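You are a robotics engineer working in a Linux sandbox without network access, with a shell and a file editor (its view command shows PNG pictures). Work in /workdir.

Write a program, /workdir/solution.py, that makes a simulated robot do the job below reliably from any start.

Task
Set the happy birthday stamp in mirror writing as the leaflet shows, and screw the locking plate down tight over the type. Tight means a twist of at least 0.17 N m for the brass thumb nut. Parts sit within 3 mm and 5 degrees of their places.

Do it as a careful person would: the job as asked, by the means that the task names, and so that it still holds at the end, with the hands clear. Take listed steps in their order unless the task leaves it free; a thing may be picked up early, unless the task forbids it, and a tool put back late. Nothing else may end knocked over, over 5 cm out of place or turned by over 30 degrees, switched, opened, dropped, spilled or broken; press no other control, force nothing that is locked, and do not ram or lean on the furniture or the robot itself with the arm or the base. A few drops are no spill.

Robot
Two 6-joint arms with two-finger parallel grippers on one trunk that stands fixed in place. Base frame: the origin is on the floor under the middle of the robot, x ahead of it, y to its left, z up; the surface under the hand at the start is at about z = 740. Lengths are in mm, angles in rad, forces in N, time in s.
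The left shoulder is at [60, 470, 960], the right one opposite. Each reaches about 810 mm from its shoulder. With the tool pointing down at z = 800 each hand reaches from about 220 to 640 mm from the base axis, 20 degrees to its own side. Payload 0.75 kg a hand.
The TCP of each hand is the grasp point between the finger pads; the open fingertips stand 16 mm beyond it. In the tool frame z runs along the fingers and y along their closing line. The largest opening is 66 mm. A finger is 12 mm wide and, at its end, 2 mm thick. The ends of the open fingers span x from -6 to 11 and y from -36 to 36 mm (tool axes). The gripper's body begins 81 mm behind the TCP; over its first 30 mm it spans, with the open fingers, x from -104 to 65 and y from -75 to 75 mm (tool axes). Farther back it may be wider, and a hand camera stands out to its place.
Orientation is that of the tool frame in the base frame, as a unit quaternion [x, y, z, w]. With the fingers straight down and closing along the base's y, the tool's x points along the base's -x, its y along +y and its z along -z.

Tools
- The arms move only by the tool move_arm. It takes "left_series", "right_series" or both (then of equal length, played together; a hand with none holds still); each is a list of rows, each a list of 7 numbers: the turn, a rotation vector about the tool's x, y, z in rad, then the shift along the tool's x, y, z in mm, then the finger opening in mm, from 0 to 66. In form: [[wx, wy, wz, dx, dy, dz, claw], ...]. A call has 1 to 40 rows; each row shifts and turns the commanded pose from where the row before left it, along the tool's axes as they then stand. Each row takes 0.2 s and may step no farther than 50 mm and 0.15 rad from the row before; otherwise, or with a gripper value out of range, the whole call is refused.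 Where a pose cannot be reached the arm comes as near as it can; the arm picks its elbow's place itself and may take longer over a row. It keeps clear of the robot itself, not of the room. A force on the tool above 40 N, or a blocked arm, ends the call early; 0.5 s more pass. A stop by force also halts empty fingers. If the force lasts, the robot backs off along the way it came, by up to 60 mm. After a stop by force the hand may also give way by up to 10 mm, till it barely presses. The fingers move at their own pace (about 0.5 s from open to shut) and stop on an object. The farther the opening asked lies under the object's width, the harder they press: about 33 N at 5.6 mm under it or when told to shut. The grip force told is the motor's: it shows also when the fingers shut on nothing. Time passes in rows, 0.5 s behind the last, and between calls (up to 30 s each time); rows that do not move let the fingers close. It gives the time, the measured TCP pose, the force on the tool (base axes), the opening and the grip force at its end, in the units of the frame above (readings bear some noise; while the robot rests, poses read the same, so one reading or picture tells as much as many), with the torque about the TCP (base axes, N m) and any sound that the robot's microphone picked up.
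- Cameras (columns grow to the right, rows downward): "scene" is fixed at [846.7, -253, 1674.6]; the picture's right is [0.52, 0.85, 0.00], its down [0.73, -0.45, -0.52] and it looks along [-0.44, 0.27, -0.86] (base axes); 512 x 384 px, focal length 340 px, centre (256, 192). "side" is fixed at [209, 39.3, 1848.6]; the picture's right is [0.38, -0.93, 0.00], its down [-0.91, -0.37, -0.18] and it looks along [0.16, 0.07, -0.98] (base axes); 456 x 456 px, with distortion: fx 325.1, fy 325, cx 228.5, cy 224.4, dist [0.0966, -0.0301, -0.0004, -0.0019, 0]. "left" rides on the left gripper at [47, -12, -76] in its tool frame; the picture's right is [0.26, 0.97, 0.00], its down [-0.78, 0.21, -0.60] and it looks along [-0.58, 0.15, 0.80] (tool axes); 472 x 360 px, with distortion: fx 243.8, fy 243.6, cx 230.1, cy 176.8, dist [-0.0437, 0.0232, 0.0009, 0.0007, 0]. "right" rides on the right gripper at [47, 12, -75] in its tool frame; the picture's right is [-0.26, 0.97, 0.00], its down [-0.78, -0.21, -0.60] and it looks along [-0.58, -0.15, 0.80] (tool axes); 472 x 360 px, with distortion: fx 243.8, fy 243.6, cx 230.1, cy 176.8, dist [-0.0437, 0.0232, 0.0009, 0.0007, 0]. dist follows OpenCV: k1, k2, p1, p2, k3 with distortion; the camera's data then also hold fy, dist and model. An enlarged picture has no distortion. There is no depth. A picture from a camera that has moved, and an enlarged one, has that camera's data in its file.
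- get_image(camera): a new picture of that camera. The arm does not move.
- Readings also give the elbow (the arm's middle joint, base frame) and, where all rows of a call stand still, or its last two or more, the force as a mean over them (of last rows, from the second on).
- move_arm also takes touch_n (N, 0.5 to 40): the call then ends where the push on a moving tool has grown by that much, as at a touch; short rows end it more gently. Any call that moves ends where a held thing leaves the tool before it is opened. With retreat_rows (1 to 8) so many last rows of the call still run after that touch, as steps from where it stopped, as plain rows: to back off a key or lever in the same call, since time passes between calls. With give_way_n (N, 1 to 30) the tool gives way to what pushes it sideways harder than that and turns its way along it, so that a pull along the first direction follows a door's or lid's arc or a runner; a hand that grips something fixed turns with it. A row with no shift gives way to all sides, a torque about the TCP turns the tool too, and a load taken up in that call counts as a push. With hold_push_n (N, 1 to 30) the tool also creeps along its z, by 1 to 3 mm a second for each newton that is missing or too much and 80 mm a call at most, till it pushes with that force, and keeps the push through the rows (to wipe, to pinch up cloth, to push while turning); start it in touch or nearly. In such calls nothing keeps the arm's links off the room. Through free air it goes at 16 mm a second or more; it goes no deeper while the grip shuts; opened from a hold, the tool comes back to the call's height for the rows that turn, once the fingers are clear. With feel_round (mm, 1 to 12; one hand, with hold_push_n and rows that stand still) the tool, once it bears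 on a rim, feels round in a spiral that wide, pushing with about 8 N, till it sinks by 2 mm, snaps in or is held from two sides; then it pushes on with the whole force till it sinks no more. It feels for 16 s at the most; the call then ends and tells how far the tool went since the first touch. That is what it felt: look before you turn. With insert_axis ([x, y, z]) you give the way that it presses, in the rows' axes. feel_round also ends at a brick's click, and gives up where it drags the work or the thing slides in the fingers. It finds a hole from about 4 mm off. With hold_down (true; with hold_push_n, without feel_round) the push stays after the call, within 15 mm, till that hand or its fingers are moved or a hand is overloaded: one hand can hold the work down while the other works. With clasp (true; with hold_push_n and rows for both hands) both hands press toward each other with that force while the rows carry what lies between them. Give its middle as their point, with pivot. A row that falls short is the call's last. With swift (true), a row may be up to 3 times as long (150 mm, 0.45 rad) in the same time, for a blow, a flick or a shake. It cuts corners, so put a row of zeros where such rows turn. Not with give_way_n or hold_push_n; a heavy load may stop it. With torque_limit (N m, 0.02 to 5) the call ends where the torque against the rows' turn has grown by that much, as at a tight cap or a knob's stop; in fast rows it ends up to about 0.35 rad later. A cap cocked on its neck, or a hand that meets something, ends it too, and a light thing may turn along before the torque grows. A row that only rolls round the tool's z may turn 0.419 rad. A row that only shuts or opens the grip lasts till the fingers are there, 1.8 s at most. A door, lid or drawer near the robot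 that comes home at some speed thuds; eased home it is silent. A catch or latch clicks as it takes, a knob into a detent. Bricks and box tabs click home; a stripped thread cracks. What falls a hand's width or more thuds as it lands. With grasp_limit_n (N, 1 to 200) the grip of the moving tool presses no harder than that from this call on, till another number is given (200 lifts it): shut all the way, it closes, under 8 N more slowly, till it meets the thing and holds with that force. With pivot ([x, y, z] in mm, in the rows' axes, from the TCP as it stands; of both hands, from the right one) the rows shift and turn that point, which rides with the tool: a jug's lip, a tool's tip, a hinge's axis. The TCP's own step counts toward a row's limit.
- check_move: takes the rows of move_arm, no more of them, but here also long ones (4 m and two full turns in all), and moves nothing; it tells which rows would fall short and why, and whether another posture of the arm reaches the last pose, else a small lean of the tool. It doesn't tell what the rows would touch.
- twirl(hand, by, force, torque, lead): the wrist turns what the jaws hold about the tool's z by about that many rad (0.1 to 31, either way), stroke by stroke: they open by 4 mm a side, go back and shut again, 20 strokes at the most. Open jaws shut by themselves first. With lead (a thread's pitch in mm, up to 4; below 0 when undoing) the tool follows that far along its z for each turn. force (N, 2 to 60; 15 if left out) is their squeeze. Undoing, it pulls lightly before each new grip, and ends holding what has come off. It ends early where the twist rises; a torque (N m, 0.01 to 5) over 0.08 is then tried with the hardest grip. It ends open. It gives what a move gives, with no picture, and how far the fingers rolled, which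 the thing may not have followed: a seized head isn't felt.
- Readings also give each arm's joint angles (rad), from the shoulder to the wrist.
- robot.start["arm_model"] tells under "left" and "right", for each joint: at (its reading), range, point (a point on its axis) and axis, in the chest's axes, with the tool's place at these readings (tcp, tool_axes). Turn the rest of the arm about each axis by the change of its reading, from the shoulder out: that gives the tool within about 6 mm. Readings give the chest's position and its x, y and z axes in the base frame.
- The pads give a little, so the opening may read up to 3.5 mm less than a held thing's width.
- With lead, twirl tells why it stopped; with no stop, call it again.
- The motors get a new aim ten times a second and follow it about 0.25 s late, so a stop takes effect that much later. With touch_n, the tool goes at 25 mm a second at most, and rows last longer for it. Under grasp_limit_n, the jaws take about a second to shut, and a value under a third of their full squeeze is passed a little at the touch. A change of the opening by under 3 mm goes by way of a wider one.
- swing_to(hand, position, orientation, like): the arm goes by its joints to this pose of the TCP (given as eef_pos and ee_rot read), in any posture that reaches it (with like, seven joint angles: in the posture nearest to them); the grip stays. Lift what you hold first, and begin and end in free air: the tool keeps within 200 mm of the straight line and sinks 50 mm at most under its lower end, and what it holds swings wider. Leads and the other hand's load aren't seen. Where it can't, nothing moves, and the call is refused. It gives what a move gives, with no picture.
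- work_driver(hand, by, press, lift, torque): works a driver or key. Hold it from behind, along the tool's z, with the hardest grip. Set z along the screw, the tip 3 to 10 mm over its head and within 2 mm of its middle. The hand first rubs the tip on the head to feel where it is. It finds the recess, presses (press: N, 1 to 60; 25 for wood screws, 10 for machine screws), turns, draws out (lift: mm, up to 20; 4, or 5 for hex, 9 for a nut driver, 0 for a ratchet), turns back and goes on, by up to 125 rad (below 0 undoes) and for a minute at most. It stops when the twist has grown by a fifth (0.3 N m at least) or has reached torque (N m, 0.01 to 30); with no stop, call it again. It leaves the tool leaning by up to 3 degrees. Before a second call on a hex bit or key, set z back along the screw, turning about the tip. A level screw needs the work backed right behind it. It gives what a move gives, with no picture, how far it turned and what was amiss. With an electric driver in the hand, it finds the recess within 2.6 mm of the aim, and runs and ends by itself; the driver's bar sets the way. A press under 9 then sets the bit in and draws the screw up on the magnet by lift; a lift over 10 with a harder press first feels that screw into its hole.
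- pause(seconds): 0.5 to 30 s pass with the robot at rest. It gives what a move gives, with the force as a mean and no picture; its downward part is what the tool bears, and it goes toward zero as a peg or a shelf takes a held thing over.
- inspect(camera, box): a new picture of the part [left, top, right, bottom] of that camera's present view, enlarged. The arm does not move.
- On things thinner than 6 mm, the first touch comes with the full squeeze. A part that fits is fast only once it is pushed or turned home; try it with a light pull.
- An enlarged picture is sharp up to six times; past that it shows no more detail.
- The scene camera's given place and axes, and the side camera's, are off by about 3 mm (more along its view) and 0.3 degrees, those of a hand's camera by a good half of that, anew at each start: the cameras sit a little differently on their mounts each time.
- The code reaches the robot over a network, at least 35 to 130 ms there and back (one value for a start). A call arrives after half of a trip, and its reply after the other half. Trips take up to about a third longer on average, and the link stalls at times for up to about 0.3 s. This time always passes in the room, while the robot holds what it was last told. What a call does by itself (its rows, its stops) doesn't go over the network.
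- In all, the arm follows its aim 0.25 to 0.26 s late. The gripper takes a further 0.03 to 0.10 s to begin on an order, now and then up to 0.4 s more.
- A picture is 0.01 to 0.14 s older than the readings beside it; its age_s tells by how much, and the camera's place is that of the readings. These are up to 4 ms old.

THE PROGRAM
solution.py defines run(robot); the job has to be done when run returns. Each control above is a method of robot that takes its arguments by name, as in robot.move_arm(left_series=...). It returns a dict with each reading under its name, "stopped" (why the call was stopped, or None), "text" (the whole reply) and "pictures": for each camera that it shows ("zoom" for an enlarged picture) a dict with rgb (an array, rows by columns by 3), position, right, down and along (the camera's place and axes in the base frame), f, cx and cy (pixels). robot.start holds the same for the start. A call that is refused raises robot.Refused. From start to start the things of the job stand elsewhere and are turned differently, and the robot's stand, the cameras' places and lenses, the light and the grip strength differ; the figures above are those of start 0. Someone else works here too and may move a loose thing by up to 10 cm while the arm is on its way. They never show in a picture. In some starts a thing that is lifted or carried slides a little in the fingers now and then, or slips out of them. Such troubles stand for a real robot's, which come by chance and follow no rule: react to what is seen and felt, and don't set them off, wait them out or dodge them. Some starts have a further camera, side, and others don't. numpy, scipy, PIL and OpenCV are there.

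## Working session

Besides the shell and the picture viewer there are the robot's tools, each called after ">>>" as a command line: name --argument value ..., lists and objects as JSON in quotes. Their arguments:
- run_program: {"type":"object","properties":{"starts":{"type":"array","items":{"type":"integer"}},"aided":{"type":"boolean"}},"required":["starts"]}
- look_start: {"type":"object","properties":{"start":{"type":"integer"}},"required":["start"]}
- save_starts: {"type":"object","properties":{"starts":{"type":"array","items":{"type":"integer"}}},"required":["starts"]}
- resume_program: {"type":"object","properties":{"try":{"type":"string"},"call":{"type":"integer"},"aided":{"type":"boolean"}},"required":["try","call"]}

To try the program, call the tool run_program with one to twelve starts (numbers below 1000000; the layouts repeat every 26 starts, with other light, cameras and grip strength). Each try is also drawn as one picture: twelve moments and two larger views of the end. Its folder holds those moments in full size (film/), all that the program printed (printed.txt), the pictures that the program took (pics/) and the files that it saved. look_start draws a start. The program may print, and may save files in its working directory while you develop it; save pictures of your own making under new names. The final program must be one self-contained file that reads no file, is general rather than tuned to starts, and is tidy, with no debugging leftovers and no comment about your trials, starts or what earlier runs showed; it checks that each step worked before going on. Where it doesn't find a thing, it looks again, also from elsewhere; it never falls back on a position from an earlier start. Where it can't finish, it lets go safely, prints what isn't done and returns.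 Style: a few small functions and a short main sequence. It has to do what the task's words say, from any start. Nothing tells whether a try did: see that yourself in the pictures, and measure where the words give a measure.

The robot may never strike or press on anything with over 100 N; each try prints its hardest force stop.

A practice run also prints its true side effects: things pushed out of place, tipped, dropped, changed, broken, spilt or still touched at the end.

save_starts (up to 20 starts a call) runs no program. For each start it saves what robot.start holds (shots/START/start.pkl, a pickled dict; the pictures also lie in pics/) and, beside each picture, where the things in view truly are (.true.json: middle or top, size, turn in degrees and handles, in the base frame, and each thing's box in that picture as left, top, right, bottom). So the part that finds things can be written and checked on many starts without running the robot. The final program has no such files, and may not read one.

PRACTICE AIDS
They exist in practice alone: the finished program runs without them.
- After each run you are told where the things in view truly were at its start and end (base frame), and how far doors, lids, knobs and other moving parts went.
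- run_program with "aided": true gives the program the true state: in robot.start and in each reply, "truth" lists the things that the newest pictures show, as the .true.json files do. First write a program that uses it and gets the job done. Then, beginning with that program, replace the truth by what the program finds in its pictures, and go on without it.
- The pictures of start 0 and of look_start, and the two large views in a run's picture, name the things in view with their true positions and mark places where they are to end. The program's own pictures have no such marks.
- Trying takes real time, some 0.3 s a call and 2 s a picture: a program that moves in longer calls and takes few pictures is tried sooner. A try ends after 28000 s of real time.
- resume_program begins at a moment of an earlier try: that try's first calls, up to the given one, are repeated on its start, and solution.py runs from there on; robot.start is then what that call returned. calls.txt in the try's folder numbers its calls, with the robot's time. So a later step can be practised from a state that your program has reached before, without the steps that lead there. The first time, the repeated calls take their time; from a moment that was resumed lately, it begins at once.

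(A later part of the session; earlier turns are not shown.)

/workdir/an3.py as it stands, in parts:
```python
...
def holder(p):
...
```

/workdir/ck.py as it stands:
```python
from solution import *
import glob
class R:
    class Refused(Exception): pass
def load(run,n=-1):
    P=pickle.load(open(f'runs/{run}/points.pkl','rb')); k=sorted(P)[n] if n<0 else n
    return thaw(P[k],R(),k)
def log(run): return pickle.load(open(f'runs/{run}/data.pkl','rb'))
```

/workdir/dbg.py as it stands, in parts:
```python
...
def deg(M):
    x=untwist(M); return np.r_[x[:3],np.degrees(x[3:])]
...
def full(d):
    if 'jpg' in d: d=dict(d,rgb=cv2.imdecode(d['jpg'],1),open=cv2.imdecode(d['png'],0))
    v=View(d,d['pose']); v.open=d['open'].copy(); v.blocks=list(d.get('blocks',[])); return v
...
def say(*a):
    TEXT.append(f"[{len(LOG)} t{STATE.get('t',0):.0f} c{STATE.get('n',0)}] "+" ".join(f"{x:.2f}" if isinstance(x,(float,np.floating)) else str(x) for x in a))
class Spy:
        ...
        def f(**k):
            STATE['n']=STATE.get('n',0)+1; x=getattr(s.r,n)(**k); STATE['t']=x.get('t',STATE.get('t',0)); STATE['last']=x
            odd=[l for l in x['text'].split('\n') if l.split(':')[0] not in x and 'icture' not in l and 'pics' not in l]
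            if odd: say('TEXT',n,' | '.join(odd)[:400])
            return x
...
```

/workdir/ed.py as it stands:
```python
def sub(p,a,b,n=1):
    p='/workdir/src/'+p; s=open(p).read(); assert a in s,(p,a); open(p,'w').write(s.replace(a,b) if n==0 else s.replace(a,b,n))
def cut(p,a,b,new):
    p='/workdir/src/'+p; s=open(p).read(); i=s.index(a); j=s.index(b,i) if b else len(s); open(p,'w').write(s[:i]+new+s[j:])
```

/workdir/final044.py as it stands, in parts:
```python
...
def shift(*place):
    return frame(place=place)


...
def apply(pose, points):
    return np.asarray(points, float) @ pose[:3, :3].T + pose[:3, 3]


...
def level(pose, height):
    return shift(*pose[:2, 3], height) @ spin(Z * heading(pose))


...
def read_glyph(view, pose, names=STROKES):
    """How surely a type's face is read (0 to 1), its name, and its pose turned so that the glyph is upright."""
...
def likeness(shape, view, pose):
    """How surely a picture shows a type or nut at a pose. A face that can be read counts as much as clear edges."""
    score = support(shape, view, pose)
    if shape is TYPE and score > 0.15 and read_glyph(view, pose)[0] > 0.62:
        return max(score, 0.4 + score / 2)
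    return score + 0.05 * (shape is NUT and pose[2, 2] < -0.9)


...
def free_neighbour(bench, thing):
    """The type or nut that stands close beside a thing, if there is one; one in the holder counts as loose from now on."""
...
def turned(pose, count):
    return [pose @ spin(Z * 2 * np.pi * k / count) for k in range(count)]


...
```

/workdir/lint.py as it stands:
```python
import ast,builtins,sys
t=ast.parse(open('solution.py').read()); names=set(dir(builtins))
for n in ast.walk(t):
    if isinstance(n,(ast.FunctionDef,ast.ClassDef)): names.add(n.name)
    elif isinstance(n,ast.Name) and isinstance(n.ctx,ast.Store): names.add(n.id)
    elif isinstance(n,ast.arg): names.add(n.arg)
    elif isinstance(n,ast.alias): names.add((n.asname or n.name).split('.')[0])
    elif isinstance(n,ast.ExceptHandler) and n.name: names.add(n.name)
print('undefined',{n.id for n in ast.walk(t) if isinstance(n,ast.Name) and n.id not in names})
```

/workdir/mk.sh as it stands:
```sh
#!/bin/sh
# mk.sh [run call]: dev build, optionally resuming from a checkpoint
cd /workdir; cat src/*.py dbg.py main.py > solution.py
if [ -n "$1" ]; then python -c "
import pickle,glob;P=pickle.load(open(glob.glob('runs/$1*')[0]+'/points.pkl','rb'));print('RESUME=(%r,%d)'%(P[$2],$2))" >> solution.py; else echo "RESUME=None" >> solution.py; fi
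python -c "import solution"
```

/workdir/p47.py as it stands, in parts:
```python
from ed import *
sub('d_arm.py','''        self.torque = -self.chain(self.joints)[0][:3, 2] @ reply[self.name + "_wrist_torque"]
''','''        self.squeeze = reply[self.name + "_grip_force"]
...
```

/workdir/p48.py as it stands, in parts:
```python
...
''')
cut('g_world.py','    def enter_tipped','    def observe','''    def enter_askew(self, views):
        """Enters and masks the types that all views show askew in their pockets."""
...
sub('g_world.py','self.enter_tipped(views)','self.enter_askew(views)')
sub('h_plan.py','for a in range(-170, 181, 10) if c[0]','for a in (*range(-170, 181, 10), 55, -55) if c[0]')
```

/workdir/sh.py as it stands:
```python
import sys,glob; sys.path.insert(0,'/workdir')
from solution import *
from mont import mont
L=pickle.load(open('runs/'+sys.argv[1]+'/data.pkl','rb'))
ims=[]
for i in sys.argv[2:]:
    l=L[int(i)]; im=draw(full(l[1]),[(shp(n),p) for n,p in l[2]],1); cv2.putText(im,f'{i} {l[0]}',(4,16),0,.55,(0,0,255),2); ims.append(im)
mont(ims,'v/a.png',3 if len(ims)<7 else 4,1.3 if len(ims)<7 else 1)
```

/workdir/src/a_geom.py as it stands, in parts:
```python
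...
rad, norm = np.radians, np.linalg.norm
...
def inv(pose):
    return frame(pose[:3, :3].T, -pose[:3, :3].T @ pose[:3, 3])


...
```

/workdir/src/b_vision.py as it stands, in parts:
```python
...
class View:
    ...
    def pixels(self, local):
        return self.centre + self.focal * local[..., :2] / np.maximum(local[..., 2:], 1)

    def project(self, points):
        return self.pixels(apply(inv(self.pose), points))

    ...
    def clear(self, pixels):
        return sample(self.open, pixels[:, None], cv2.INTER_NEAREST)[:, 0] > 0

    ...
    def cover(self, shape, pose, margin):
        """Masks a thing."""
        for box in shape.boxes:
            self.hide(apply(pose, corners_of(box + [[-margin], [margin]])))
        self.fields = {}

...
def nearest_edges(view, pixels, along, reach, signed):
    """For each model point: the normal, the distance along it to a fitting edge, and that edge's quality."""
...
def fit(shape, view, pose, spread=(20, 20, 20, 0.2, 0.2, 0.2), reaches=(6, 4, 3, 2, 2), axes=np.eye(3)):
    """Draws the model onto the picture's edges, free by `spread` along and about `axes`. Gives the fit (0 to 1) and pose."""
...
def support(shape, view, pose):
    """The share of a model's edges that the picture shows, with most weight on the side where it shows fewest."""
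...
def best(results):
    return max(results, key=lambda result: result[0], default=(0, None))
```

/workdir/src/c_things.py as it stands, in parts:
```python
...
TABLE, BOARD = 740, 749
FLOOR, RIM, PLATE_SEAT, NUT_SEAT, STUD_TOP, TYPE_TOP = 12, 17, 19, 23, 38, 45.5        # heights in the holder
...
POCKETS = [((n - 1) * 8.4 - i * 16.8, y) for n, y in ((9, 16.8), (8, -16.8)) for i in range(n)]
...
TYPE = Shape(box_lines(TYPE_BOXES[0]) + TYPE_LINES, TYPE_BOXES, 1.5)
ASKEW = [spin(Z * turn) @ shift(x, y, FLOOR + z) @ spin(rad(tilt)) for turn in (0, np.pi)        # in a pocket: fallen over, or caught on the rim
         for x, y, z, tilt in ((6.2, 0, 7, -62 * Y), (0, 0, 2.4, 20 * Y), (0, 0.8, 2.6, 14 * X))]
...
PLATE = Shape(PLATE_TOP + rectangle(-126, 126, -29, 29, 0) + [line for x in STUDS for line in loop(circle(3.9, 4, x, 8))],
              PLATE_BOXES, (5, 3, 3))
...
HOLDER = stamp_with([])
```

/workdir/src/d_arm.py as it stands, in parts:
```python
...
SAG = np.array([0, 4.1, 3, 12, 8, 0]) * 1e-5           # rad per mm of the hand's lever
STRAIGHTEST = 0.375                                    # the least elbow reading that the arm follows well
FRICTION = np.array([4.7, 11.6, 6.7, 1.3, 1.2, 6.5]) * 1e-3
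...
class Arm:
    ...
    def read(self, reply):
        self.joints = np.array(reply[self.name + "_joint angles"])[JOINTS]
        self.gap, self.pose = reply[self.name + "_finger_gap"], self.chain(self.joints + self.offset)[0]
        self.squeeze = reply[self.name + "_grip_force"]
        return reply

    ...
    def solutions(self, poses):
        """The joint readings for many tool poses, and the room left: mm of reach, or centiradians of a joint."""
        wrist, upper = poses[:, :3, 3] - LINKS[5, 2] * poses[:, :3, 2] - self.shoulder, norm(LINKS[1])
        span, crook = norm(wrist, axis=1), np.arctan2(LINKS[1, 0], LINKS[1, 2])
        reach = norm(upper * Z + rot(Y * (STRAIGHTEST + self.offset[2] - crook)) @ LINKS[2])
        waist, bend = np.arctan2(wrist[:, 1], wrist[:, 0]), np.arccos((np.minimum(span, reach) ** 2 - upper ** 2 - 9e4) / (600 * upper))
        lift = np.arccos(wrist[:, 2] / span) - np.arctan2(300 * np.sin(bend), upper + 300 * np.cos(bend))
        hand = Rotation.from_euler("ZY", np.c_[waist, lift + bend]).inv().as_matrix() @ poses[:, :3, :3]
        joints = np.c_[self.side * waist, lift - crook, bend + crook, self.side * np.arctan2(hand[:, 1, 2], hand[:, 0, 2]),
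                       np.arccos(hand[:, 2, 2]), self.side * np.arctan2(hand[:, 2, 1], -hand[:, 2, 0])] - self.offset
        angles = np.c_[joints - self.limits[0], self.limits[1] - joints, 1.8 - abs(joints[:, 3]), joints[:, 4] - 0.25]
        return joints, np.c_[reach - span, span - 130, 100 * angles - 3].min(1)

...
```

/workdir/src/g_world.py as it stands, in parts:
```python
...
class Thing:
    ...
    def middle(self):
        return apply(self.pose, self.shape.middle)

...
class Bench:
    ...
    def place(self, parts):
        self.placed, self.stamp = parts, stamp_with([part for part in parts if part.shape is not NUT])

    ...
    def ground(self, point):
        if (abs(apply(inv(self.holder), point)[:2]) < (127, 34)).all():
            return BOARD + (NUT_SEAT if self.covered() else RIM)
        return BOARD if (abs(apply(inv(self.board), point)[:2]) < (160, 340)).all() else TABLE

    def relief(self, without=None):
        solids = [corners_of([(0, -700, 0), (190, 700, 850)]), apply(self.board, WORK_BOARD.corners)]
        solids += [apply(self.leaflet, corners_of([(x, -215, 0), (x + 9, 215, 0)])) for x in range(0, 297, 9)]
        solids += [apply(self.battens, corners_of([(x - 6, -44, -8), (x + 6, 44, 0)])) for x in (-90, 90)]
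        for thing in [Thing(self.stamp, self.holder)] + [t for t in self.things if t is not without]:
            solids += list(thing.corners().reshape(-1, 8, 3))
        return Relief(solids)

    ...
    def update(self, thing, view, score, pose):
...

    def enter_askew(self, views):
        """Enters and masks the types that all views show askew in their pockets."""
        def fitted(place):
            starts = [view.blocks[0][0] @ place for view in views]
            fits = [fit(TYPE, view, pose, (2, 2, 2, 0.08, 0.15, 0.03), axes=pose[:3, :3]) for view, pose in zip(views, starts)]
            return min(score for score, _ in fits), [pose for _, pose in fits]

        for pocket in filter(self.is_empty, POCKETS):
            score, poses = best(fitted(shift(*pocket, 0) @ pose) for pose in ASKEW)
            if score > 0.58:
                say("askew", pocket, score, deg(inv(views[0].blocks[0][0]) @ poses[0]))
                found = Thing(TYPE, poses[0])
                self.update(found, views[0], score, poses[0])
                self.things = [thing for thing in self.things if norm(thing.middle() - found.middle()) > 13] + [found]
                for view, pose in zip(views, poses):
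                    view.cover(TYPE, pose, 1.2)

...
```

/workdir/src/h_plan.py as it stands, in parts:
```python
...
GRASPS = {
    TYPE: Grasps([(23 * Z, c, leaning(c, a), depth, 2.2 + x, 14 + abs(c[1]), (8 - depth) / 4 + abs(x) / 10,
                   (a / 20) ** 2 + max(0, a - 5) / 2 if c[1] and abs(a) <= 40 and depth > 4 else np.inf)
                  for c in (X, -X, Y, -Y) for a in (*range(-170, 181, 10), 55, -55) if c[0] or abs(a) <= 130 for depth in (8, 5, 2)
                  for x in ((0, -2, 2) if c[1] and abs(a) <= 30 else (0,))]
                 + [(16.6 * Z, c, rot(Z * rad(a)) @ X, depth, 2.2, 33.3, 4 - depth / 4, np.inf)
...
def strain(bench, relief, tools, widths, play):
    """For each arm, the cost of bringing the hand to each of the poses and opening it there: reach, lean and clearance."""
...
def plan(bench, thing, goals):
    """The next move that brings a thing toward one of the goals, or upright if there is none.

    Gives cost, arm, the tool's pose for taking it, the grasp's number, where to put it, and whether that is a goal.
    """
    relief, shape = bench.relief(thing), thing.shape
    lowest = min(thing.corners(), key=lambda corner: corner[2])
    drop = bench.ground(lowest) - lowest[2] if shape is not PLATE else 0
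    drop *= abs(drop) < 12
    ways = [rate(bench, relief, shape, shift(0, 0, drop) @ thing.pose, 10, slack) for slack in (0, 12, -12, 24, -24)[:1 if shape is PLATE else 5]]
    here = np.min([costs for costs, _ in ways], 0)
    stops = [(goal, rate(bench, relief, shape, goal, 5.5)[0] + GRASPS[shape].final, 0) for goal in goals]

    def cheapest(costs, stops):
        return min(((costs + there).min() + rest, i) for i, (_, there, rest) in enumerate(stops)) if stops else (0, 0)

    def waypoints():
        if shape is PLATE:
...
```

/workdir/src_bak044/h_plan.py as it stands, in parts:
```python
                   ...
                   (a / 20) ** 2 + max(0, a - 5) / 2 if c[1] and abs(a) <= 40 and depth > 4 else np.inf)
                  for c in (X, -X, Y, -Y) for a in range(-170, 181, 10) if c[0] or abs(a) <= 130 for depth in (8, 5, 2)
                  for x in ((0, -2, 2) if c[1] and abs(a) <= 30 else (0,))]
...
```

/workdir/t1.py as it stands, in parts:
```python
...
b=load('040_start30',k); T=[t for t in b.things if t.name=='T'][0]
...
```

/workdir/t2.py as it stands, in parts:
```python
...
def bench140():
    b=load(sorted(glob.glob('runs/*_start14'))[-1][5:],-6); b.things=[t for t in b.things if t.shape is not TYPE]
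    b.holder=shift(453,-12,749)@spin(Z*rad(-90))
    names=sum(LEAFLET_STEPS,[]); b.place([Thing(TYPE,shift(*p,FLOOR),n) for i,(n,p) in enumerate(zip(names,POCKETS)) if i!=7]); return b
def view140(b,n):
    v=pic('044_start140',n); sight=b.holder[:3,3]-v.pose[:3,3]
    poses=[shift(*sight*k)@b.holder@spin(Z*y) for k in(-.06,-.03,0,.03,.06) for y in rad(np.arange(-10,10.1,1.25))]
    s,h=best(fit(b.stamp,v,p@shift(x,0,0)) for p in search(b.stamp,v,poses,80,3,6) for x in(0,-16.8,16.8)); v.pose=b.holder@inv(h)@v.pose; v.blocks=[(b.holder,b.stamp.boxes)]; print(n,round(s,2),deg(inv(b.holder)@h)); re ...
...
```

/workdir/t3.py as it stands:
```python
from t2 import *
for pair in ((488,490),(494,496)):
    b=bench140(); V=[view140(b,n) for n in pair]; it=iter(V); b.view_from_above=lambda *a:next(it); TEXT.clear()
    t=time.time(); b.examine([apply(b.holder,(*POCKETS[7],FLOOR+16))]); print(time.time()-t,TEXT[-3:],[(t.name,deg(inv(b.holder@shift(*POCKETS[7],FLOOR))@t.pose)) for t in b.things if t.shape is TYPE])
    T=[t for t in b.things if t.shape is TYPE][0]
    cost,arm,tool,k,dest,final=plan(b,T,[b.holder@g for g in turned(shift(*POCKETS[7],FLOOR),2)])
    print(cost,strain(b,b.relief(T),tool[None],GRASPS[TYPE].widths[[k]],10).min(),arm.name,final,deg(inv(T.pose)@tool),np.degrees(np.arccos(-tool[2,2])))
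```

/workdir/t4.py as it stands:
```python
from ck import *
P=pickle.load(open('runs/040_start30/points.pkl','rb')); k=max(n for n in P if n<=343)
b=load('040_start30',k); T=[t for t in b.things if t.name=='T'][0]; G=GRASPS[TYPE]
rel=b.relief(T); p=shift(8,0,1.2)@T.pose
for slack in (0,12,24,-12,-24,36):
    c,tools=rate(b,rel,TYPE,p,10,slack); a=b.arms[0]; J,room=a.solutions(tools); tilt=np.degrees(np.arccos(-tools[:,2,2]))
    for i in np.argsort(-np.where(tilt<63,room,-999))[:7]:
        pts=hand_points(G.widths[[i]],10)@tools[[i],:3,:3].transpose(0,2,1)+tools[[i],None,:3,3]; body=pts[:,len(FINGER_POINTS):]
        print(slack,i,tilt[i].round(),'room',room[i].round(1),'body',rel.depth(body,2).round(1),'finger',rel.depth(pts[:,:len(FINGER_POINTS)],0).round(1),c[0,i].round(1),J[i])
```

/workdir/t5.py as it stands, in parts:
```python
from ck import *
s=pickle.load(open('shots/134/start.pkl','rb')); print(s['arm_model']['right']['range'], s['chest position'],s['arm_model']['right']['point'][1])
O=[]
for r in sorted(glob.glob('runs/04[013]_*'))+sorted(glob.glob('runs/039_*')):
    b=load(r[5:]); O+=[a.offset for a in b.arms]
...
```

```bash
cd /workdir; cat > p49.py <<'E'
from ed import *
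sub('h_plan.py','for a in (*range(-170, 181, 10), 55, -55) if c[0]','for a in range(-170, 181, 10) if c[0]')
sub('d_arm.py','''        angles = np.c_[joints - self.limits[0], self.limits[1] - joints, 1.8''','''        angles = np.c_[joints - self.limits[0], self.limits[1] + DROOP - joints, 1.8''')
sub('d_arm.py','''STRAIGHTEST = 0.375 ''','''DROOP = np.array([0, 0.04, 0, 0, 0, 0])                # rad that the outstretched arm hangs below its aim
STRAIGHTEST = 0.375 ''')
sub('h_plan.py','''    drop = bench.ground(lowest) - lowest[2] if shape is not PLATE else 0
    drop *= abs(drop) < 12
''','''    ground = bench.ground(lowest)
    drop = np.clip(lowest[2], BOARD + FLOOR if ground == BOARD + RIM else ground, ground) - lowest[2]
    drop *= abs(drop) < 12 and shape is not PLATE
''')
E
python p49.py; ./mk.sh; python lint.py; python t1.py | sed -n 3,7p; cat >> t3.py <<'E'
    o=free_neighbour(b,T); print('neighbour',o.name)
    cost,arm,tool,k,dest,final=plan(b,o,[]); print(cost,strain(b,b.relief(o),tool[None],GRASPS[TYPE].widths[[k]],10).min(),arm.name,final,deg(inv(o.pose)@tool))
    b.things.remove(o)
    cost,arm,tool,k,dest,final=plan(b,T,[b.holder@g for g in turned(shift(*POCKETS[7],FLOOR),2)])
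    print(cost,strain(b,b.relief(T),tool[None],GRASPS[TYPE].widths[[k]],10).min(),arm.name,final,deg(inv(T.pose)@tool),np.degrees(np.arccos(-tool[2,2])))
E
python t3.py
```

```text
undefined set()
base 29.2 12.1 right 365 tilt 50.0 roll 0.0 room [3.99]
T x-8 22.9 5.2 right 365 tilt 50.0 roll 0.0 room [7.32]
T x-4 25.4 8.2 right 365 tilt 50.0 roll 0.0 room [5.71]
T x4 32.5 10.0 right 364 tilt 50.0 roll 0.0 room [4.87]
T x8 34.5 10.6 right 365 tilt 50.0 roll 0.0 room [4.64]
488 0.64 [-11.26  -3.14   1.4   -1.42   1.04  -0.21]
490 0.63 [-10.43  -4.55   1.06  -1.85   0.93  -0.1 ]
0.4088010787963867 ['[0 t0 c419] askew (-50.400000000000006, 16.8) 0.74 [ -50.79   15.76   14.61   -0.37  -23.39 -178.37]'] [('flower', array([  -0.38,   -1.04,    2.64,   -0.42,  -23.36, -178.37]))]
22.22181910183744 8.831309143605843 left True [   2.92    0.     30.45    0.   -160.      0.  ] 24.5418462677817
neighbour leaf
9.643693935829367 1.1218469679146836 left False [ -1.19   0.    30.91   0.   170.     0.  ]
8.768321486203089 5.8777394234029074 left True [  2.55   0.    30.59 177.27   0.   -31.26] 24.5418462677817
494 0.64 [-11.28  -2.75   2.18  -1.15   0.95  -0.21]
496 0.63 [-10.32  -3.76   1.24  -1.78   1.06  -0.11]
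0.2720358371734619 ['[2 t0 c419] askew (-50.400000000000006, 16.8) 0.73 [ -50.81   15.79   14.41   -0.7   -23.66 -178.38]'] [('flower', array([  -0.41,   -1.01,    2.4 ,   -0.71,  -23.68, -178.38]))]
22.500801650298996 9.1048054105717 left True [   2.92   -0.     30.45   -0.   -160.      0.  ] 24.517585677886327
neighbour leaf
9.643693935829367 1.1218469679146836 left False [ -1.19   0.    30.91   0.   170.     0.  ]
9.05135739160889 6.155177027167069 left True [  2.55   0.    30.59 177.27   0.   -31.26] 24.517585677886327
```

```bash
cd /workdir; cat > t6.py <<'E'
from ck import *
import time
t0=time.time(); out=[]
for r in sorted(glob.glob('runs/04[01]_*'))+sorted(glob.glob('runs/039_*')):
    try: L=log(r[5:])
    except Exception as e: print('no data',r); continue
    for i,l in enumerate(L):
        if l[0] not in('examine','above'): continue
        v=full(l[1]); h,boxes=v.blocks[0]
        mids=boxes.mean(1); full_=[p for p in POCKETS if (norm(mids[:,:2]-p,axis=1)<1).any()]
        if len(full_) in (17,): continue
        if l[0]=='above':
            for p in full_: v.cover(TYPE,h@shift(*p,FLOOR),0.5)
        for p in POCKETS:
            if p in full_ or not v.clear(v.project(apply(h,(*p,30)))[None])[0] and min([norm(np.subtract(p,q)) for q in full_]+[99])>20: continue
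            S=[fit(TYPE,v,q,(2,2,2,.08,.15,.03),axes=q[:3,:3])[0] for q in [h@shift(*p,0)@a for a in ASKEW]]
            out.append((round(max(S),2),int(np.argmax(S)),r[5:],i,l[0],tuple(np.round(p))))
    if time.time()-t0>200: break
out.sort(reverse=True); print(len(out)); [print(o) for o in out[:14]]
E
cat > t7.py <<'E'
from ck import *
seen=set()
for r in sorted(glob.glob('runs/04[01]_*'))[::-1]+sorted(glob.glob('runs/039_*')):
    lay=int(r.split('start')[1])%26
    if lay in seen: continue
    seen.add(lay); P=pickle.load(open(r+'/points.pkl','rb')); b=load(r[5:],min(P))
    for T in list(b.things):
        if T.shape is PLATE: continue
        d=min(((T.middle()-a.shoulder)*[1,1,0] for a in b.arms),key=norm)
        if 290<norm(d)<660 and T.middle()[0]<640: continue
        p0=T.pose; res=[]
        for s in (0,12):
            T.pose=shift(*d/norm(d)*s*(1 if norm(d)>400 else -1))@p0
            goal=[b.holder@(shift(*POCKETS[4],FLOOR) if T.shape is TYPE else shift(112,0,38))]
            cost,arm,tool,k,dest,final=plan(b,T,goal); res+=[cost,strain(b,b.relief(T),tool[None],GRASPS[T.shape].widths[[k]],10).min()]
        T.pose=p0
        if max(res)>25: print(lay,T.name,T.middle().round(),norm(d).round(),np.degrees(np.arccos(T.pose[2,2])).round(),np.round(res),flush=True)
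print(sorted(seen))
E
(timeout 280 python t6.py > t6.txt 2>&1 &) ; timeout 280 python t7.py; sleep 5; cat t6.txt
```

```text
16 Y [ 276. -323.  754.] 261.0 0.0 [ 1. inf  3.  0.]
9 None [250. 254. 746.] 288.0 88.0 [29.  1. 29.  1.]
23 None [661. 301. 754.] 624.0 90.0 [29.  1. 29.  1.]
23 T [714. 199. 762.] 708.0 0.0 [140. 128. 142. 129.]
21 None [283. 292. 745.] 285.0 90.0 [28.  0. 28.  0.]
2 T [725. -76. 774.] 773.0 1.0 [inf inf inf inf]
13 T [710. 164. 768.] 718.0 1.0 [145. 128. 151. 129.]
7 None [681. 260. 750.] 656.0 90.0 [34.  2. 35.  3.]
4 T [651. -31. 764.] 736.0 0.0 [29. 12. inf inf]
1 None [726. 300. 748.] 688.0 90.0 [43.  3. 48.  5.]
18 None [ 683. -211.  747.] 674.0 98.0 [31. 52. 32.  4.]
11 None [660. 319. 747.] 618.0 98.0 [31. 24. 31. 24.]
11 T [630.  52. 763.] 707.0 1.0 [18.  4. 26.  9.]
[0, 1, 2, 3, 4, 5, 6, 7, 8, 9, 10, 11, 12, 13, 14, 15, 16, 17, 18, 19, 20, 21, 22, 23, 24, 25]
1022
(np.float64(0.79), 0, '041_start21', 174, 'examine', (np.float64(-8.0), np.float64(-17.0)))
(np.float64(0.78), 0, '041_start21', 185, 'examine', (np.float64(-8.0), np.float64(-17.0)))
(np.float64(0.78), 0, '041_start21', 173, 'examine', (np.float64(-8.0), np.float64(-17.0)))
(np.float64(0.78), 0, '041_start21', 166, 'examine', (np.float64(-8.0), np.float64(-17.0)))
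(np.float64(0.76), 4, '039_start27', 67, 'examine', (np.float64(17.0), np.float64(17.0)))
(np.float64(0.74), 0, '041_start21', 184, 'examine', (np.float64(-8.0), np.float64(-17.0)))
(np.float64(0.72), 0, '041_start21', 165, 'above', (np.float64(-8.0), np.float64(-17.0)))
(np.float64(0.71), 0, '041_start21', 169, 'examine', (np.float64(-8.0), np.float64(-17.0)))
(np.float64(0.71), 0, '041_start21', 167, 'examine', (np.float64(-8.0), np.float64(-17.0)))
(np.float64(0.7), 0, '041_start21', 168, 'examine', (np.float64(-8.0), np.float64(-17.0)))
(np.float64(0.68), 0, '041_start21', 178, 'above', (np.float64(-8.0), np.float64(-17.0)))
(np.float64(0.67), 0, '041_start21', 172, 'examine', (np.float64(-8.0), np.float64(-17.0)))
(np.float64(0.66), 0, '041_start21', 192, 'examine', (np.float64(-8.0), np.float64(-17.0)))
(np.float64(0.66), 0, '041_start21', 191, 'examine', (np.float64(-8.0), np.float64(-17.0)))
```

```bash
cd /workdir; grep -h -A5 "plan T" runs/0{32,35}_start4/log.txt runs/040_start30/log.txt | grep -A5 "\[65" | cut -c1-120; sed -i 's/p=shift(8,0,1.2)@T.pose/p=shift(10,7,1.2)@T.pose/; s/(0,12,24,-12,-24,36)/(12,24,36)/' t4.py; python t4.py; sed -i "s/\[print(o) for o in out\[:14\]\]/[print(o) for o in [o for o in out if o[2]!='041_start21'][:16]]/" t6.py; python t6.py
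```

```text
[106 t592 c301] plan T [652. -30. 764.] right 32.94 False tilt 49.92 365
[107 t602 c304]   hover 0.58 [-1.13 -1.45 -1.2   0.2   1.08 -0.61]
[107 t605 c305]   settle [-0.13  0.13  0.62]
[107 t608 c308]   held 0.57 [-0.41 -0.22  1.16  0.13  0.41 -0.09] 14.10
[108 t608 c308]   rest 0 3.00
[108 t612 c310]   held 0.41 [ 0.14  0.07 -0.24  0.08 -0.14 -0.08] 14.10
--
[98 t568 c271] plan T [654. -29. 762.] right 28.58 False tilt 50.05 364
[98 t579 c273] resync 40 [  1.32  -2.49   3.12  25.86   2.4  -24.03]
[99 t581 c276]   hover 0.59 [ 1.11 -0.14 -1.   -0.19  0.93 -0.99]
[99 t584 c277]   settle [-0.48  0.46 -1.45]
[99 t587 c280]   held 0.30 [-0.37  0.46 -0.16  0.49 -0.23 -0.25] 13.70
[100 t587 c280]   rest 0 3.06
--
[122 t706 c343] plan T [651. -31. 764.] right 29.47 False tilt 50.34 364
[122 t711 c344] resync 40 [ -1.16  -1.46  -7.4   38.53   5.55 -39.37]
[123 t713 c347]   hover 0.65 [-0.42 -0.89  0.11 -0.33  1.5   0.34]
[123 t716 c348]   settle [ 0.68 -0.24 -0.6 ]
[123 t719 c351]   held 0.55 [-0.93 -0.6   1.8  -0.15 -2.03  0.24] 14.10
[124 t719 c351]   rest 0 4.00
12 362 60.0 room 1.5 body [5.8] finger [-11.3] inf [ 0.75  1.22  0.79 -1.32  0.36  1.46]
12 317 60.0 room 1.5 body [43.5] finger [-12.6] inf [ 0.76  1.22  0.8  -1.36  0.36 -1.64]
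12 316 60.0 room -0.0 body [45.] finger [-12.] inf [ 0.75  1.23  0.78 -1.33  0.36 -1.68]
12 361 60.0 room -0.1 body [0.] finger [-10.4] inf [ 0.75  1.23  0.76 -1.29  0.36  1.42]
12 315 60.0 room -1.6 body [46.5] finger [-11.5] inf [ 0.75  1.25  0.75 -1.29  0.36 -1.71]
12 360 60.0 room -1.7 body [1.5] finger [-9.6] inf [ 0.75  1.25  0.74 -1.25  0.36  1.38]
12 314 50.0 room -3.1 body [13.] finger [-16.6] inf [ 0.74  1.26  0.6  -0.65  0.53 -2.35]
24 314 50.0 room 2.1 body [17.7] finger [-15.3] inf [ 0.69  1.21  0.71 -0.26  0.37 -2.87]
24 365 50.0 room 1.3 body [-20.7] finger [-14.3] inf [ 0.68  1.22  0.68 -0.25  0.39  0.26]
24 313 50.0 room 0.4 body [2.6] finger [-14.6] inf [ 0.69  1.23  0.68 -0.25  0.39 -2.88]
24 364 50.0 room -0.5 body [-18.8] finger [-13.4] inf [ 0.68  1.24  0.65 -0.24  0.41  0.25]
24 312 50.0 room -1.5 body [4.5] finger [-13.1] inf [ 0.68  1.25  0.65 -0.24  0.4  -2.89]
24 363 50.0 room -2.4 body [-16.9] finger [-12.6] inf [ 0.68  1.26  0.61 -0.23  0.42  0.24]
24 368 40.0 room -9.4 body [-39.7] finger [-17.8] inf [ 0.68  1.32  0.38 -0.14  0.76  0.15]
36 314 50.0 room 1.1 body [0.7] finger [-14.] inf [0.63 1.22 0.69 0.31 0.41 2.71]
36 365 50.0 room 0.2 body [-20.7] finger [-13.2] inf [ 0.63  1.23  0.66  0.3   0.43 -0.42]
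36 313 50.0 room -0.7 body [2.6] finger [-13.4] inf [0.63 1.24 0.65 0.3  0.42 2.72]
36 364 50.0 room -1.7 body [-18.8] finger [-12.3] inf [ 0.63  1.25  0.62  0.29  0.44 -0.41]
36 312 50.0 room -2.7 body [4.5] finger [-12.7] inf [0.63 1.26 0.62 0.3  0.44 2.72]
36 363 50.0 room -3.8 body [-16.9] finger [-11.5] inf [ 0.62  1.27  0.59  0.28  0.46 -0.4 ]
36 360 60.0 room -7.5 body [1.5] finger [-8.3] inf [ 0.62  1.21  0.81  1.12  0.2  -1.24]
1022
(np.float64(0.76), 4, '039_start27', 67, 'examine', (np.float64(17.0), np.float64(17.0)))
(np.float64(0.64), 2, '040_start32', 215, 'examine', (np.float64(-42.0), np.float64(-17.0)))
(np.float64(0.63), 4, '040_start32', 89, 'above', (np.float64(42.0), np.float64(-17.0)))
(np.float64(0.63), 4, '039_start27', 66, 'examine', (np.float64(17.0), np.float64(17.0)))
(np.float64(0.63), 2, '039_start27', 554, 'above', (np.float64(-42.0), np.float64(-17.0)))
(np.float64(0.63), 2, '039_start27', 540, 'above', (np.float64(-42.0), np.float64(-17.0)))
(np.float64(0.63), 2, '039_start27', 59, 'above', (np.float64(-42.0), np.float64(-17.0)))
(np.float64(0.62), 4, '040_start32', 164, 'above', (np.float64(42.0), np.float64(-17.0)))
(np.float64(0.62), 2, '039_start27', 60, 'above', (np.float64(-59.0), np.float64(-17.0)))
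(np.float64(0.62), 2, '039_start27', 59, 'above', (np.float64(-59.0), np.float64(-17.0)))
(np.float64(0.62), 1, '039_start38', 72, 'above', (np.float64(-17.0), np.float64(17.0)))
(np.float64(0.61), 4, '039_start29', 105, 'above', (np.float64(42.0), np.float64(-17.0)))
(np.float64(0.61), 4, '039_start27', 62, 'above', (np.float64(25.0), np.float64(-17.0)))
(np.float64(0.61), 2, '040_start32', 89, 'above', (np.float64(-42.0), np.float64(-17.0)))
(np.float64(0.61), 2, '039_start27', 558, 'above', (np.float64(-42.0), np.float64(-17.0)))
(np.float64(0.61), 2, '039_start27', 548, 'above', (np.float64(-42.0), np.float64(-17.0)))
```

```bash
cd /workdir; cat > p50.py <<'E'
from ed import *
sub('d_arm.py','[0, 0.04, 0, 0, 0, 0]','[0, 0.05, 0, 0, 0, 0]')
sub('g_world.py','''        """Enters and masks the types that all views show askew in their pockets."""
''','''        """Enters and masks the types that all views show askew in their pockets. One that faces up has to be readable."""
''')
sub('g_world.py','''            fits = [fit(TYPE, view, pose, (2, 2, 2, 0.08, 0.15, 0.03), axes=pose[:3, :3]) for view, pose in zip(views, starts)]
            return min(score for score, _ in fits), [pose for _, pose in fits]
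''','''            scores, poses = zip(*[fit(TYPE, v, pose, (2, 2, 2, 0.05, 0.15, 0.03), axes=pose[:3, :3]) for v, pose in zip(views, starts)])
            return min(scores) * (place[2, 2] < 0.7 or any(read_glyph(*seen)[0] > 0.62 for seen in zip(views, poses))), poses
''')
sub('g_world.py','''            if score > 0.58:
                say("askew"''','''            if score > (0.58 if poses[0][2, 2] < 0.8 else 0.5):
                say("askew"''')
E
python p50.py; ./mk.sh; python lint.py; python t3.py | head -4
python - <<'E'
s=open('t6.py').read()
s=s.replace("S=[fit(TYPE,v,q,(2,2,2,.08,.15,.03),axes=q[:3,:3])[0] for q in [h@shift(*p,0)@a for a in ASKEW]]","S=[fit(TYPE,v,q,(2,2,2,.05,.15,.03),axes=q[:3,:3]) for q in [h@shift(*p,0)@a for a in ASKEW]]; Q=S; S=[s*(a[2,2]<.7 or read_glyph(v,q)[0]>.62) for (s,q),a in zip(S,ASKEW)]")
s=s.replace("tuple(np.round(p))","np.round(p),deg(inv(h@shift(*p,0)@ASKEW[np.argmax(S)])@Q[np.argmax(S)][1])")
open('t6.py','w').write(s)
E
python t6.py; python sh.py 039_start27 66 67
```

```text
undefined set()
488 0.64 [-11.26  -3.14   1.4   -1.42   1.04  -0.21]
490 0.63 [-10.43  -4.55   1.06  -1.85   0.93  -0.1 ]
0.300595760345459 ['[0 t0 c419] askew (-50.400000000000006, 16.8) 0.74 [ -50.83   15.68   14.67   -0.43  -23.6  -178.43]'] [('flower', array([  -0.42,   -1.12,    2.7 ,   -0.48,  -23.57, -178.43]))]
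22.359624728041986 8.969660103753398 left True [   2.92   -0.     30.45   -0.   -160.      0.  ] 24.593586407541267Traceback (most recent call last):
  File "/workdir/t6.py", line 19, in <module>
    out.sort(reverse=True); print(len(out)); [print(o) for o in [o for o in out if o[2]!='041_start21'][:16]]
    ~~~~~~~~^^^^^^^^^^^^^^
ValueError: The truth value of an array with more than one element is ambiguous. Use a.any() or a.all()
```

View /workdir/v/a.png

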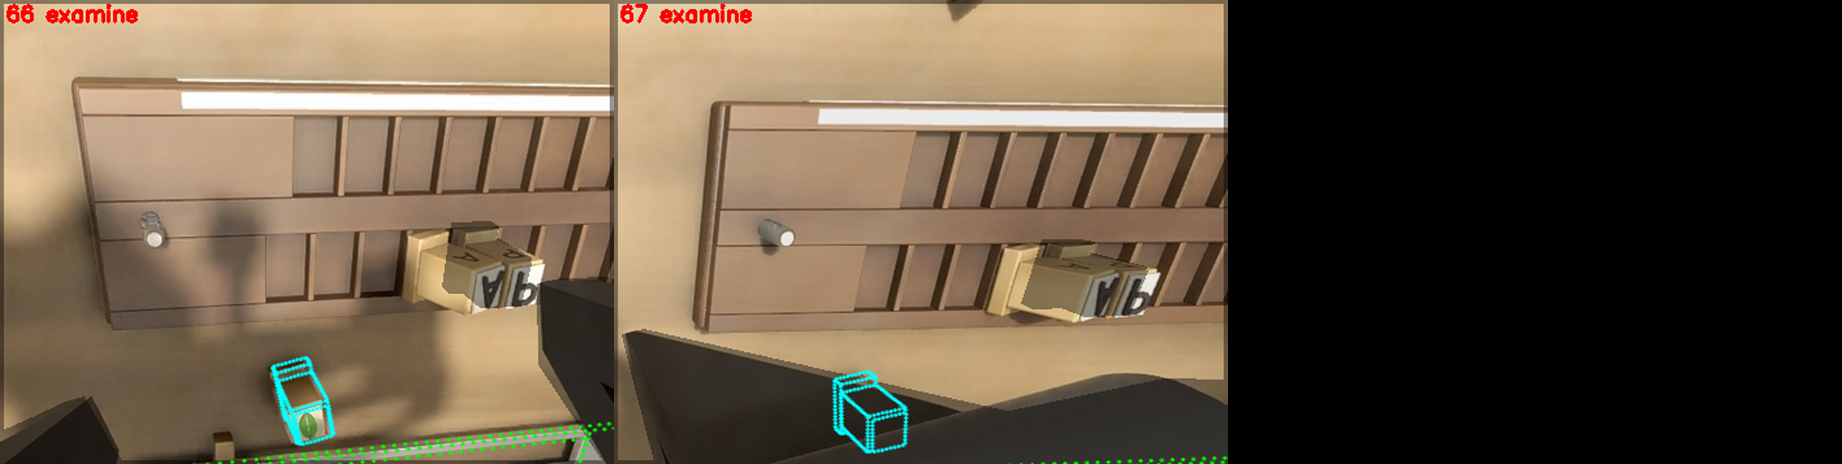

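```bash
cd /workdir; cat > t8.py <<'E'
from t2 import *
def through(v,h,pose):
    middle=apply(pose,TYPE.middle); k,pixels,along,_=HOLDER.seen(v,h)
    outline=cv2.convexHull(v.project(middle+0.75*(apply(pose,TYPE.corners)-middle)).astype("f4"))
    behind=[i for i,p in enumerate(pixels) if cv2.pointPolygonTest(outline,tuple(p),False)>0]
    return nearest_edges(v,pixels[behind],along[behind],1.5,HOLDER.signed[k[behind]])[2].mean() if len(behind)>2 else -1
def rows(v,h,p,tag):
    for j,a in enumerate(ASKEW):
        q=h@shift(*p,0)@a; s,q=fit(TYPE,v,q,(2,2,2,.05,.15,.03),axes=q[:3,:3])
        yield (tag,tuple(np.round(p).tolist()),j),(s,likeness(TYPE,v,q) if s>.45 else 0,through(v,h,q) if s>.45 else 0)
out=[]; pairs=[]
b=bench140(); R=[dict(rows(view140(b,n),b.holder,POCKETS[7],'140')) for n in (488,490)]; pairs+=[(k,R[0][k],R[1][k]) for k in R[0]]
for r in sorted(glob.glob('runs/04[01]_*'))+sorted(glob.glob('runs/039_*')):
    L=log(r[5:]); prev=None
    for i,l in enumerate(L):
        if l[0] not in('examine','above'): prev=None; continue
        v=full(l[1]); h,boxes=v.blocks[0]
        mids=boxes.mean(1); full_=[p for p in POCKETS if (norm(mids[:,:2]-p,axis=1)<1).any()]
        if l[0]=='above':
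            for p in full_: v.cover(TYPE,h@shift(*p,FLOOR),0.5)
        D={}
        for p in POCKETS:
            if p not in full_: D.update(rows(v,h,p,r[5:]))
        out+=[(k,i,l[0],x) for k,x in D.items()]
        if l[0]=='examine':
            if prev is not None: pairs+=[((k,i),prev[k],D[k]) for k in D if k in prev]; prev=None
            else: prev=D
pairs.sort(key=lambda p:-min(p[1][0],p[2][0]))
for p in pairs[:22]: print(p[0],np.round(p[1],2),np.round(p[2],2))
out.sort(key=lambda o:-o[3][1]); print()
for o in [o for o in out if o[0][0]!='041_start21'][:14]: print(o[:3],np.round(o[3],2))
E
python t8.py
```

```text
488 0.64 [-11.26  -3.14   1.4   -1.42   1.04  -0.21]
490 0.63 [-10.43  -4.55   1.06  -1.85   0.93  -0.1 ]
(('041_start21', (-8.0, -17.0), 0), 174) [0.78 0.32 0.08] [0.79 0.41 0.04]
(('041_start21', (-8.0, -17.0), 0), 185) [0.74 0.36 0.14] [0.78 0.37 0.07]
(('041_start21', (-8.0, -17.0), 0), 167) [0.78 0.72 0.02] [0.71 0.57 0.03]
('140', (-50.0, 17.0), 5) [0.73 0.73 0.06] [0.71 0.69 0.33]
(('041_start21', (-8.0, -17.0), 0), 169) [0.71 0.55 0.07] [0.72 0.32 0.34]
(('041_start21', (-8.0, -17.0), 0), 192) [0.66 0.21 0.12] [0.66 0.24 0.04]
(('039_start27', (17.0, 17.0), 4), 67) [0.63 0.38 0.  ] [0.76 0.31 0.  ]
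(('041_start23', (-42.0, -17.0), 1), 120) [0.59 0.11 0.  ] [0.58 0.06 0.27]
(('041_start21', (-8.0, -17.0), 0), 333) [0.65 0.21 0.1 ] [0.56 0.24 0.06]
(('041_start21', (-25.0, -17.0), 1), 172) [0.55 0.08 0.  ] [0.58 0.24 0.12]
(('039_start27', (42.0, -17.0), 4), 65) [ 0.54  0.1  -1.  ] [0.59 0.05 0.21]
(('041_start21', (-8.0, -17.0), 4), 172) [0.55 0.09 0.  ] [0.53 0.19 0.  ]
(('039_start39', (42.0, -17.0), 4), 62) [0.52 0.13 0.  ] [0.57 0.08 0.2 ]
(('040_start32', (8.0, -17.0), 4), 216) [0.51 0.39 0.93] [ 0.59  0.23 -1.  ]
(('041_start21', (-25.0, -17.0), 3), 169) [0.54 0.34 0.09] [0.5  0.2  0.42]
(('041_start21', (-8.0, -17.0), 4), 185) [0.55 0.15 0.01] [0.49 0.21 0.07]
(('041_start21', (-25.0, -17.0), 1), 169) [0.51 0.35 0.07] [0.49 0.26 0.46]
(('041_start21', (-25.0, -17.0), 3), 172) [0.49 0.07 0.  ] [0.56 0.2  0.09]
(('041_start21', (-25.0, -17.0), 4), 172) [0.63 0.2  0.  ] [0.49 0.34 0.18]
(('041_start21', (-8.0, -17.0), 4), 174) [0.55 0.15 0.04] [0.48 0.2  0.04]
(('041_start21', (-8.0, -17.0), 1), 172) [0.47 0.09 0.  ] [0.5  0.15 0.  ]
(('041_start21', (-25.0, -17.0), 3), 174) [0.59 0.12 0.11] [0.47 0.24 0.04]

(('040_start33', (42.0, -17.0), 2), 83, 'above') [0.49 0.59 0.91]
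(('041_start104', (42.0, -17.0), 2), 95, 'above') [0.46 0.58 0.93]
(('040_start33', (-8.0, -17.0), 2), 83, 'above') [0.46 0.57 0.92]
(('040_start33', (8.0, -17.0), 2), 83, 'above') [0.45 0.57 0.93]
(('040_start33', (25.0, -17.0), 2), 83, 'above') [ 0.47  0.57 -1.  ]
(('039_start27', (-67.0, 17.0), 2), 546, 'above') [ 0.52  0.56 -1.  ]
(('039_start27', (-67.0, 17.0), 2), 544, 'above') [ 0.52  0.55 -1.  ]
(('041_start23', (-42.0, -17.0), 5), 108, 'above') [ 0.51  0.55 -1.  ]
(('040_start34', (50.0, 17.0), 5), 55, 'above') [ 0.48  0.54 -1.  ]
(('039_start2', (-25.0, -17.0), 5), 91, 'above') [ 0.46  0.53 -1.  ]
(('040_start55', (-59.0, -17.0), 5), 326, 'above') [ 0.46  0.53 -1.  ]
(('040_start32', (-42.0, -17.0), 5), 164, 'above') [ 0.51  0.53 -1.  ]
(('041_start23', (-42.0, -17.0), 5), 154, 'above') [ 0.5   0.52 -1.  ]
(('040_start32', (-42.0, -17.0), 5), 214, 'above') [ 0.5   0.52 -1.  ]
```

```bash
cd /workdir; cat > p51.py <<'E'
from ed import *
cut('g_world.py','    def enter_askew','        for pocket in filter','''    def enter_askew(self, views):
        """Enters and masks the types that all views show askew in their pockets."""
        def fitted(view, place):
            start = view.blocks[0][0] @ place
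            score, pose = fit(TYPE, view, start, (2, 2, 2, 0.05, 0.15, 0.03), axes=start[:3, :3])
            return score * (support(TYPE, view, pose) > 0.2), pose

''')
sub('g_world.py','''            score, poses = best(fitted(shift(*pocket, 0) @ pose) for pose in ASKEW)
            if score > (0.58 if poses[0][2, 2] < 0.8 else 0.5):
''','''            fits = [zip(*[fitted(view, shift(*pocket, 0) @ pose) for view in views]) for pose in ASKEW]
            score, poses = best((min(scores), poses) for scores, poses in fits)
            if score > 0.58:
''')
E
python p51.py; ./mk.sh; python lint.py; python t3.py | grep -A1 askew; cat > t9.py <<'E'
from ck import *
for run,i,n in (('041_start21',173,-1),('041_start21',166,-1),('039_start27',66,None)):
    L=log(run); P=pickle.load(open(f'runs/{run}/points.pkl','rb')); b=load(run,n or sorted(P)[1]); V=[full(L[j][1]) for j in (i,i+1)]
    b.holder=level(V[0].blocks[0][0],V[0].blocks[0][0][2,3]); mids=V[0].blocks[0][1].mean(1); b.place([Thing(TYPE,shift(*p,FLOOR),'P') for p in POCKETS if (norm(mids[:,:2]-p,axis=1)<1).any()])
    TEXT.clear(); b.enter_askew(V); T=b.things[-1]; print(run,TEXT,T.name)
    cost,arm,tool,k,dest,final=plan(b,T,[]); print(cost,strain(b,b.relief(T),tool[None],GRASPS[TYPE].widths[[k]],10).min(),arm.name,final,deg(inv(T.pose)@tool))
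E
python t9.py; python t1.py | sed -n 3,7p; grep -n "def enter_askew" -A22 src/g_world.py
```

```text
undefined set()
0.44916343688964844 ['[0 t0 c419] askew (-50.400000000000006, 16.8) 0.74 [ -50.83   15.68   14.67   -0.43  -23.6  -178.43]'] [('flower', array([  -0.42,   -1.12,    2.7 ,   -0.48,  -23.57, -178.43]))]
22.359624728041986 8.969660103753398 left True [   2.92   -0.     30.45   -0.   -160.      0.  ] 24.593586407541267
--
0.3767218589782715 ['[2 t0 c419] askew (-50.400000000000006, 16.8) 0.73 [ -50.82   15.8    14.48   -0.7   -23.55 -178.38]'] [('flower', array([  -0.42,   -1.  ,    2.47,   -0.71,  -23.57, -178.38]))]
22.42818488230032 9.033703584577843 left True [   2.92   -0.     30.45   -0.   -160.      0.  ] 24.478042997491222
041_start21 ['[0 t0 c745] askew (-8.399999999999999, -16.8) 0.78 [ -2.18 -16.98  18.92  -1.53 -61.44   2.2 ]'] None
13.583888038085162 2.237265326853011 right False [   5.9    -1.3    28.75   11.25 -149.67  -11.74]
041_start21 ['[0 t0 c745] askew (-8.399999999999999, -16.8) 0.71 [ -1.89 -16.63  19.46  -0.12 -64.52  -0.15]'] H
13.776057078729524 2.429434367497374 right False [   5.98   -1.4    28.69   10.6  -149.21  -12.3 ]
039_start27 ['[0 t0 c105] askew (16.799999999999997, 16.8) 0.63 [  19.08   17.89   14.46   36.3    -1.07 -175.62]'] None
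133.99734288985147 125.89644887596623 left False [   3.56    0.     30.5     0.   -170.      0.  ]
base 27.0 9.8 right 365 tilt 50.0 roll 0.0 room [4.99]
T x-8 21.5 5.6 right 364 tilt 50.0 roll 0.0 room [6.86]
T x-4 23.1 5.9 right 365 tilt 50.0 roll 0.0 room [6.71]
T x4 30.2 7.8 right 364 tilt 50.0 roll 0.0 room [5.87]
T x8 32.3 8.3 right 365 tilt 50.0 roll 0.0 room [5.64]
162:    def enter_askew(self, views):
163-        """Enters and masks the types that all views show askew in their pockets."""
164-        def fitted(view, place):
165-            start = view.blocks[0][0] @ place
166-            score, pose = fit(TYPE, view, start, (2, 2, 2, 0.05, 0.15, 0.03), axes=start[:3, :3])
167-            return score * (support(TYPE, view, pose) > 0.2), pose
168-
169-        for pocket in filter(self.is_empty, POCKETS):
170-            fits = [zip(*[fitted(view, shift(*pocket, 0) @ pose) for view in views]) for pose in ASKEW]
171-            score, poses = best((min(scores), poses) for scores, poses in fits)
172-            if score > 0.58:
173-                say("askew", pocket, score, deg(inv(views[0].blocks[0][0]) @ poses[0]))
174-                found = Thing(TYPE, poses[0])
175-                self.update(found, views[0], score, poses[0])
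176-                self.things = [thing for thing in self.things if norm(thing.middle() - found.middle()) > 13] + [found]
177-                for view, pose in zip(views, poses):
178-                    view.cover(TYPE, pose, 1.2)
179-
180-    def observe(self, view):
181-        """Enters the types and nuts that a picture shows beside the large things."""
182-        scale, tried = view.focal / norm(view.on_level(view.size / 2, BOARD) - view.pose[:3, 3]), []
183-        for _ in range(2):
184-            clear = view.open.copy()
```

```bash
cd /workdir; cat > ends.py <<'E'
import sys,glob,json,cv2,numpy as np
rows=[]
for s in sys.argv[2:]:
    r=f'runs/{sys.argv[1]}_start{s}'; im=cv2.imread(sorted(glob.glob(r+'/film/*.png'))[-1]); H,W=im.shape[:2]
    T=[cv2.resize(im[int(H*.40):int(H*.80),int(W*.36):int(W*.76)],(320,240),interpolation=cv2.INTER_CUBIC)]
    F=sorted(glob.glob(r+'/pics/*zoom.json'),key=lambda f:-int(f.split('/')[-1].split('_')[0])); p0=np.array(json.load(open(F[0]))['position'])
    other=next(f for f in F if np.linalg.norm(p0-json.load(open(f))['position'])>70)
    T+=[cv2.resize(cv2.imread(f[:-4]+'png'),(320,240),interpolation=cv2.INTER_AREA) for f in (F[0],other)]
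    cv2.putText(T[0],s,(4,20),0,.7,(0,255,0),2); rows.append(np.hstack(T))
if len(rows)%2: rows.append(0*rows[0])
cv2.imwrite('v/a.png',np.vstack([np.hstack(rows[i:i+2]) for i in range(0,len(rows),2)]))
E
python ends.py 044 131 135 136 137 138 141 142 143 144 151
```

```text
(no output)
```

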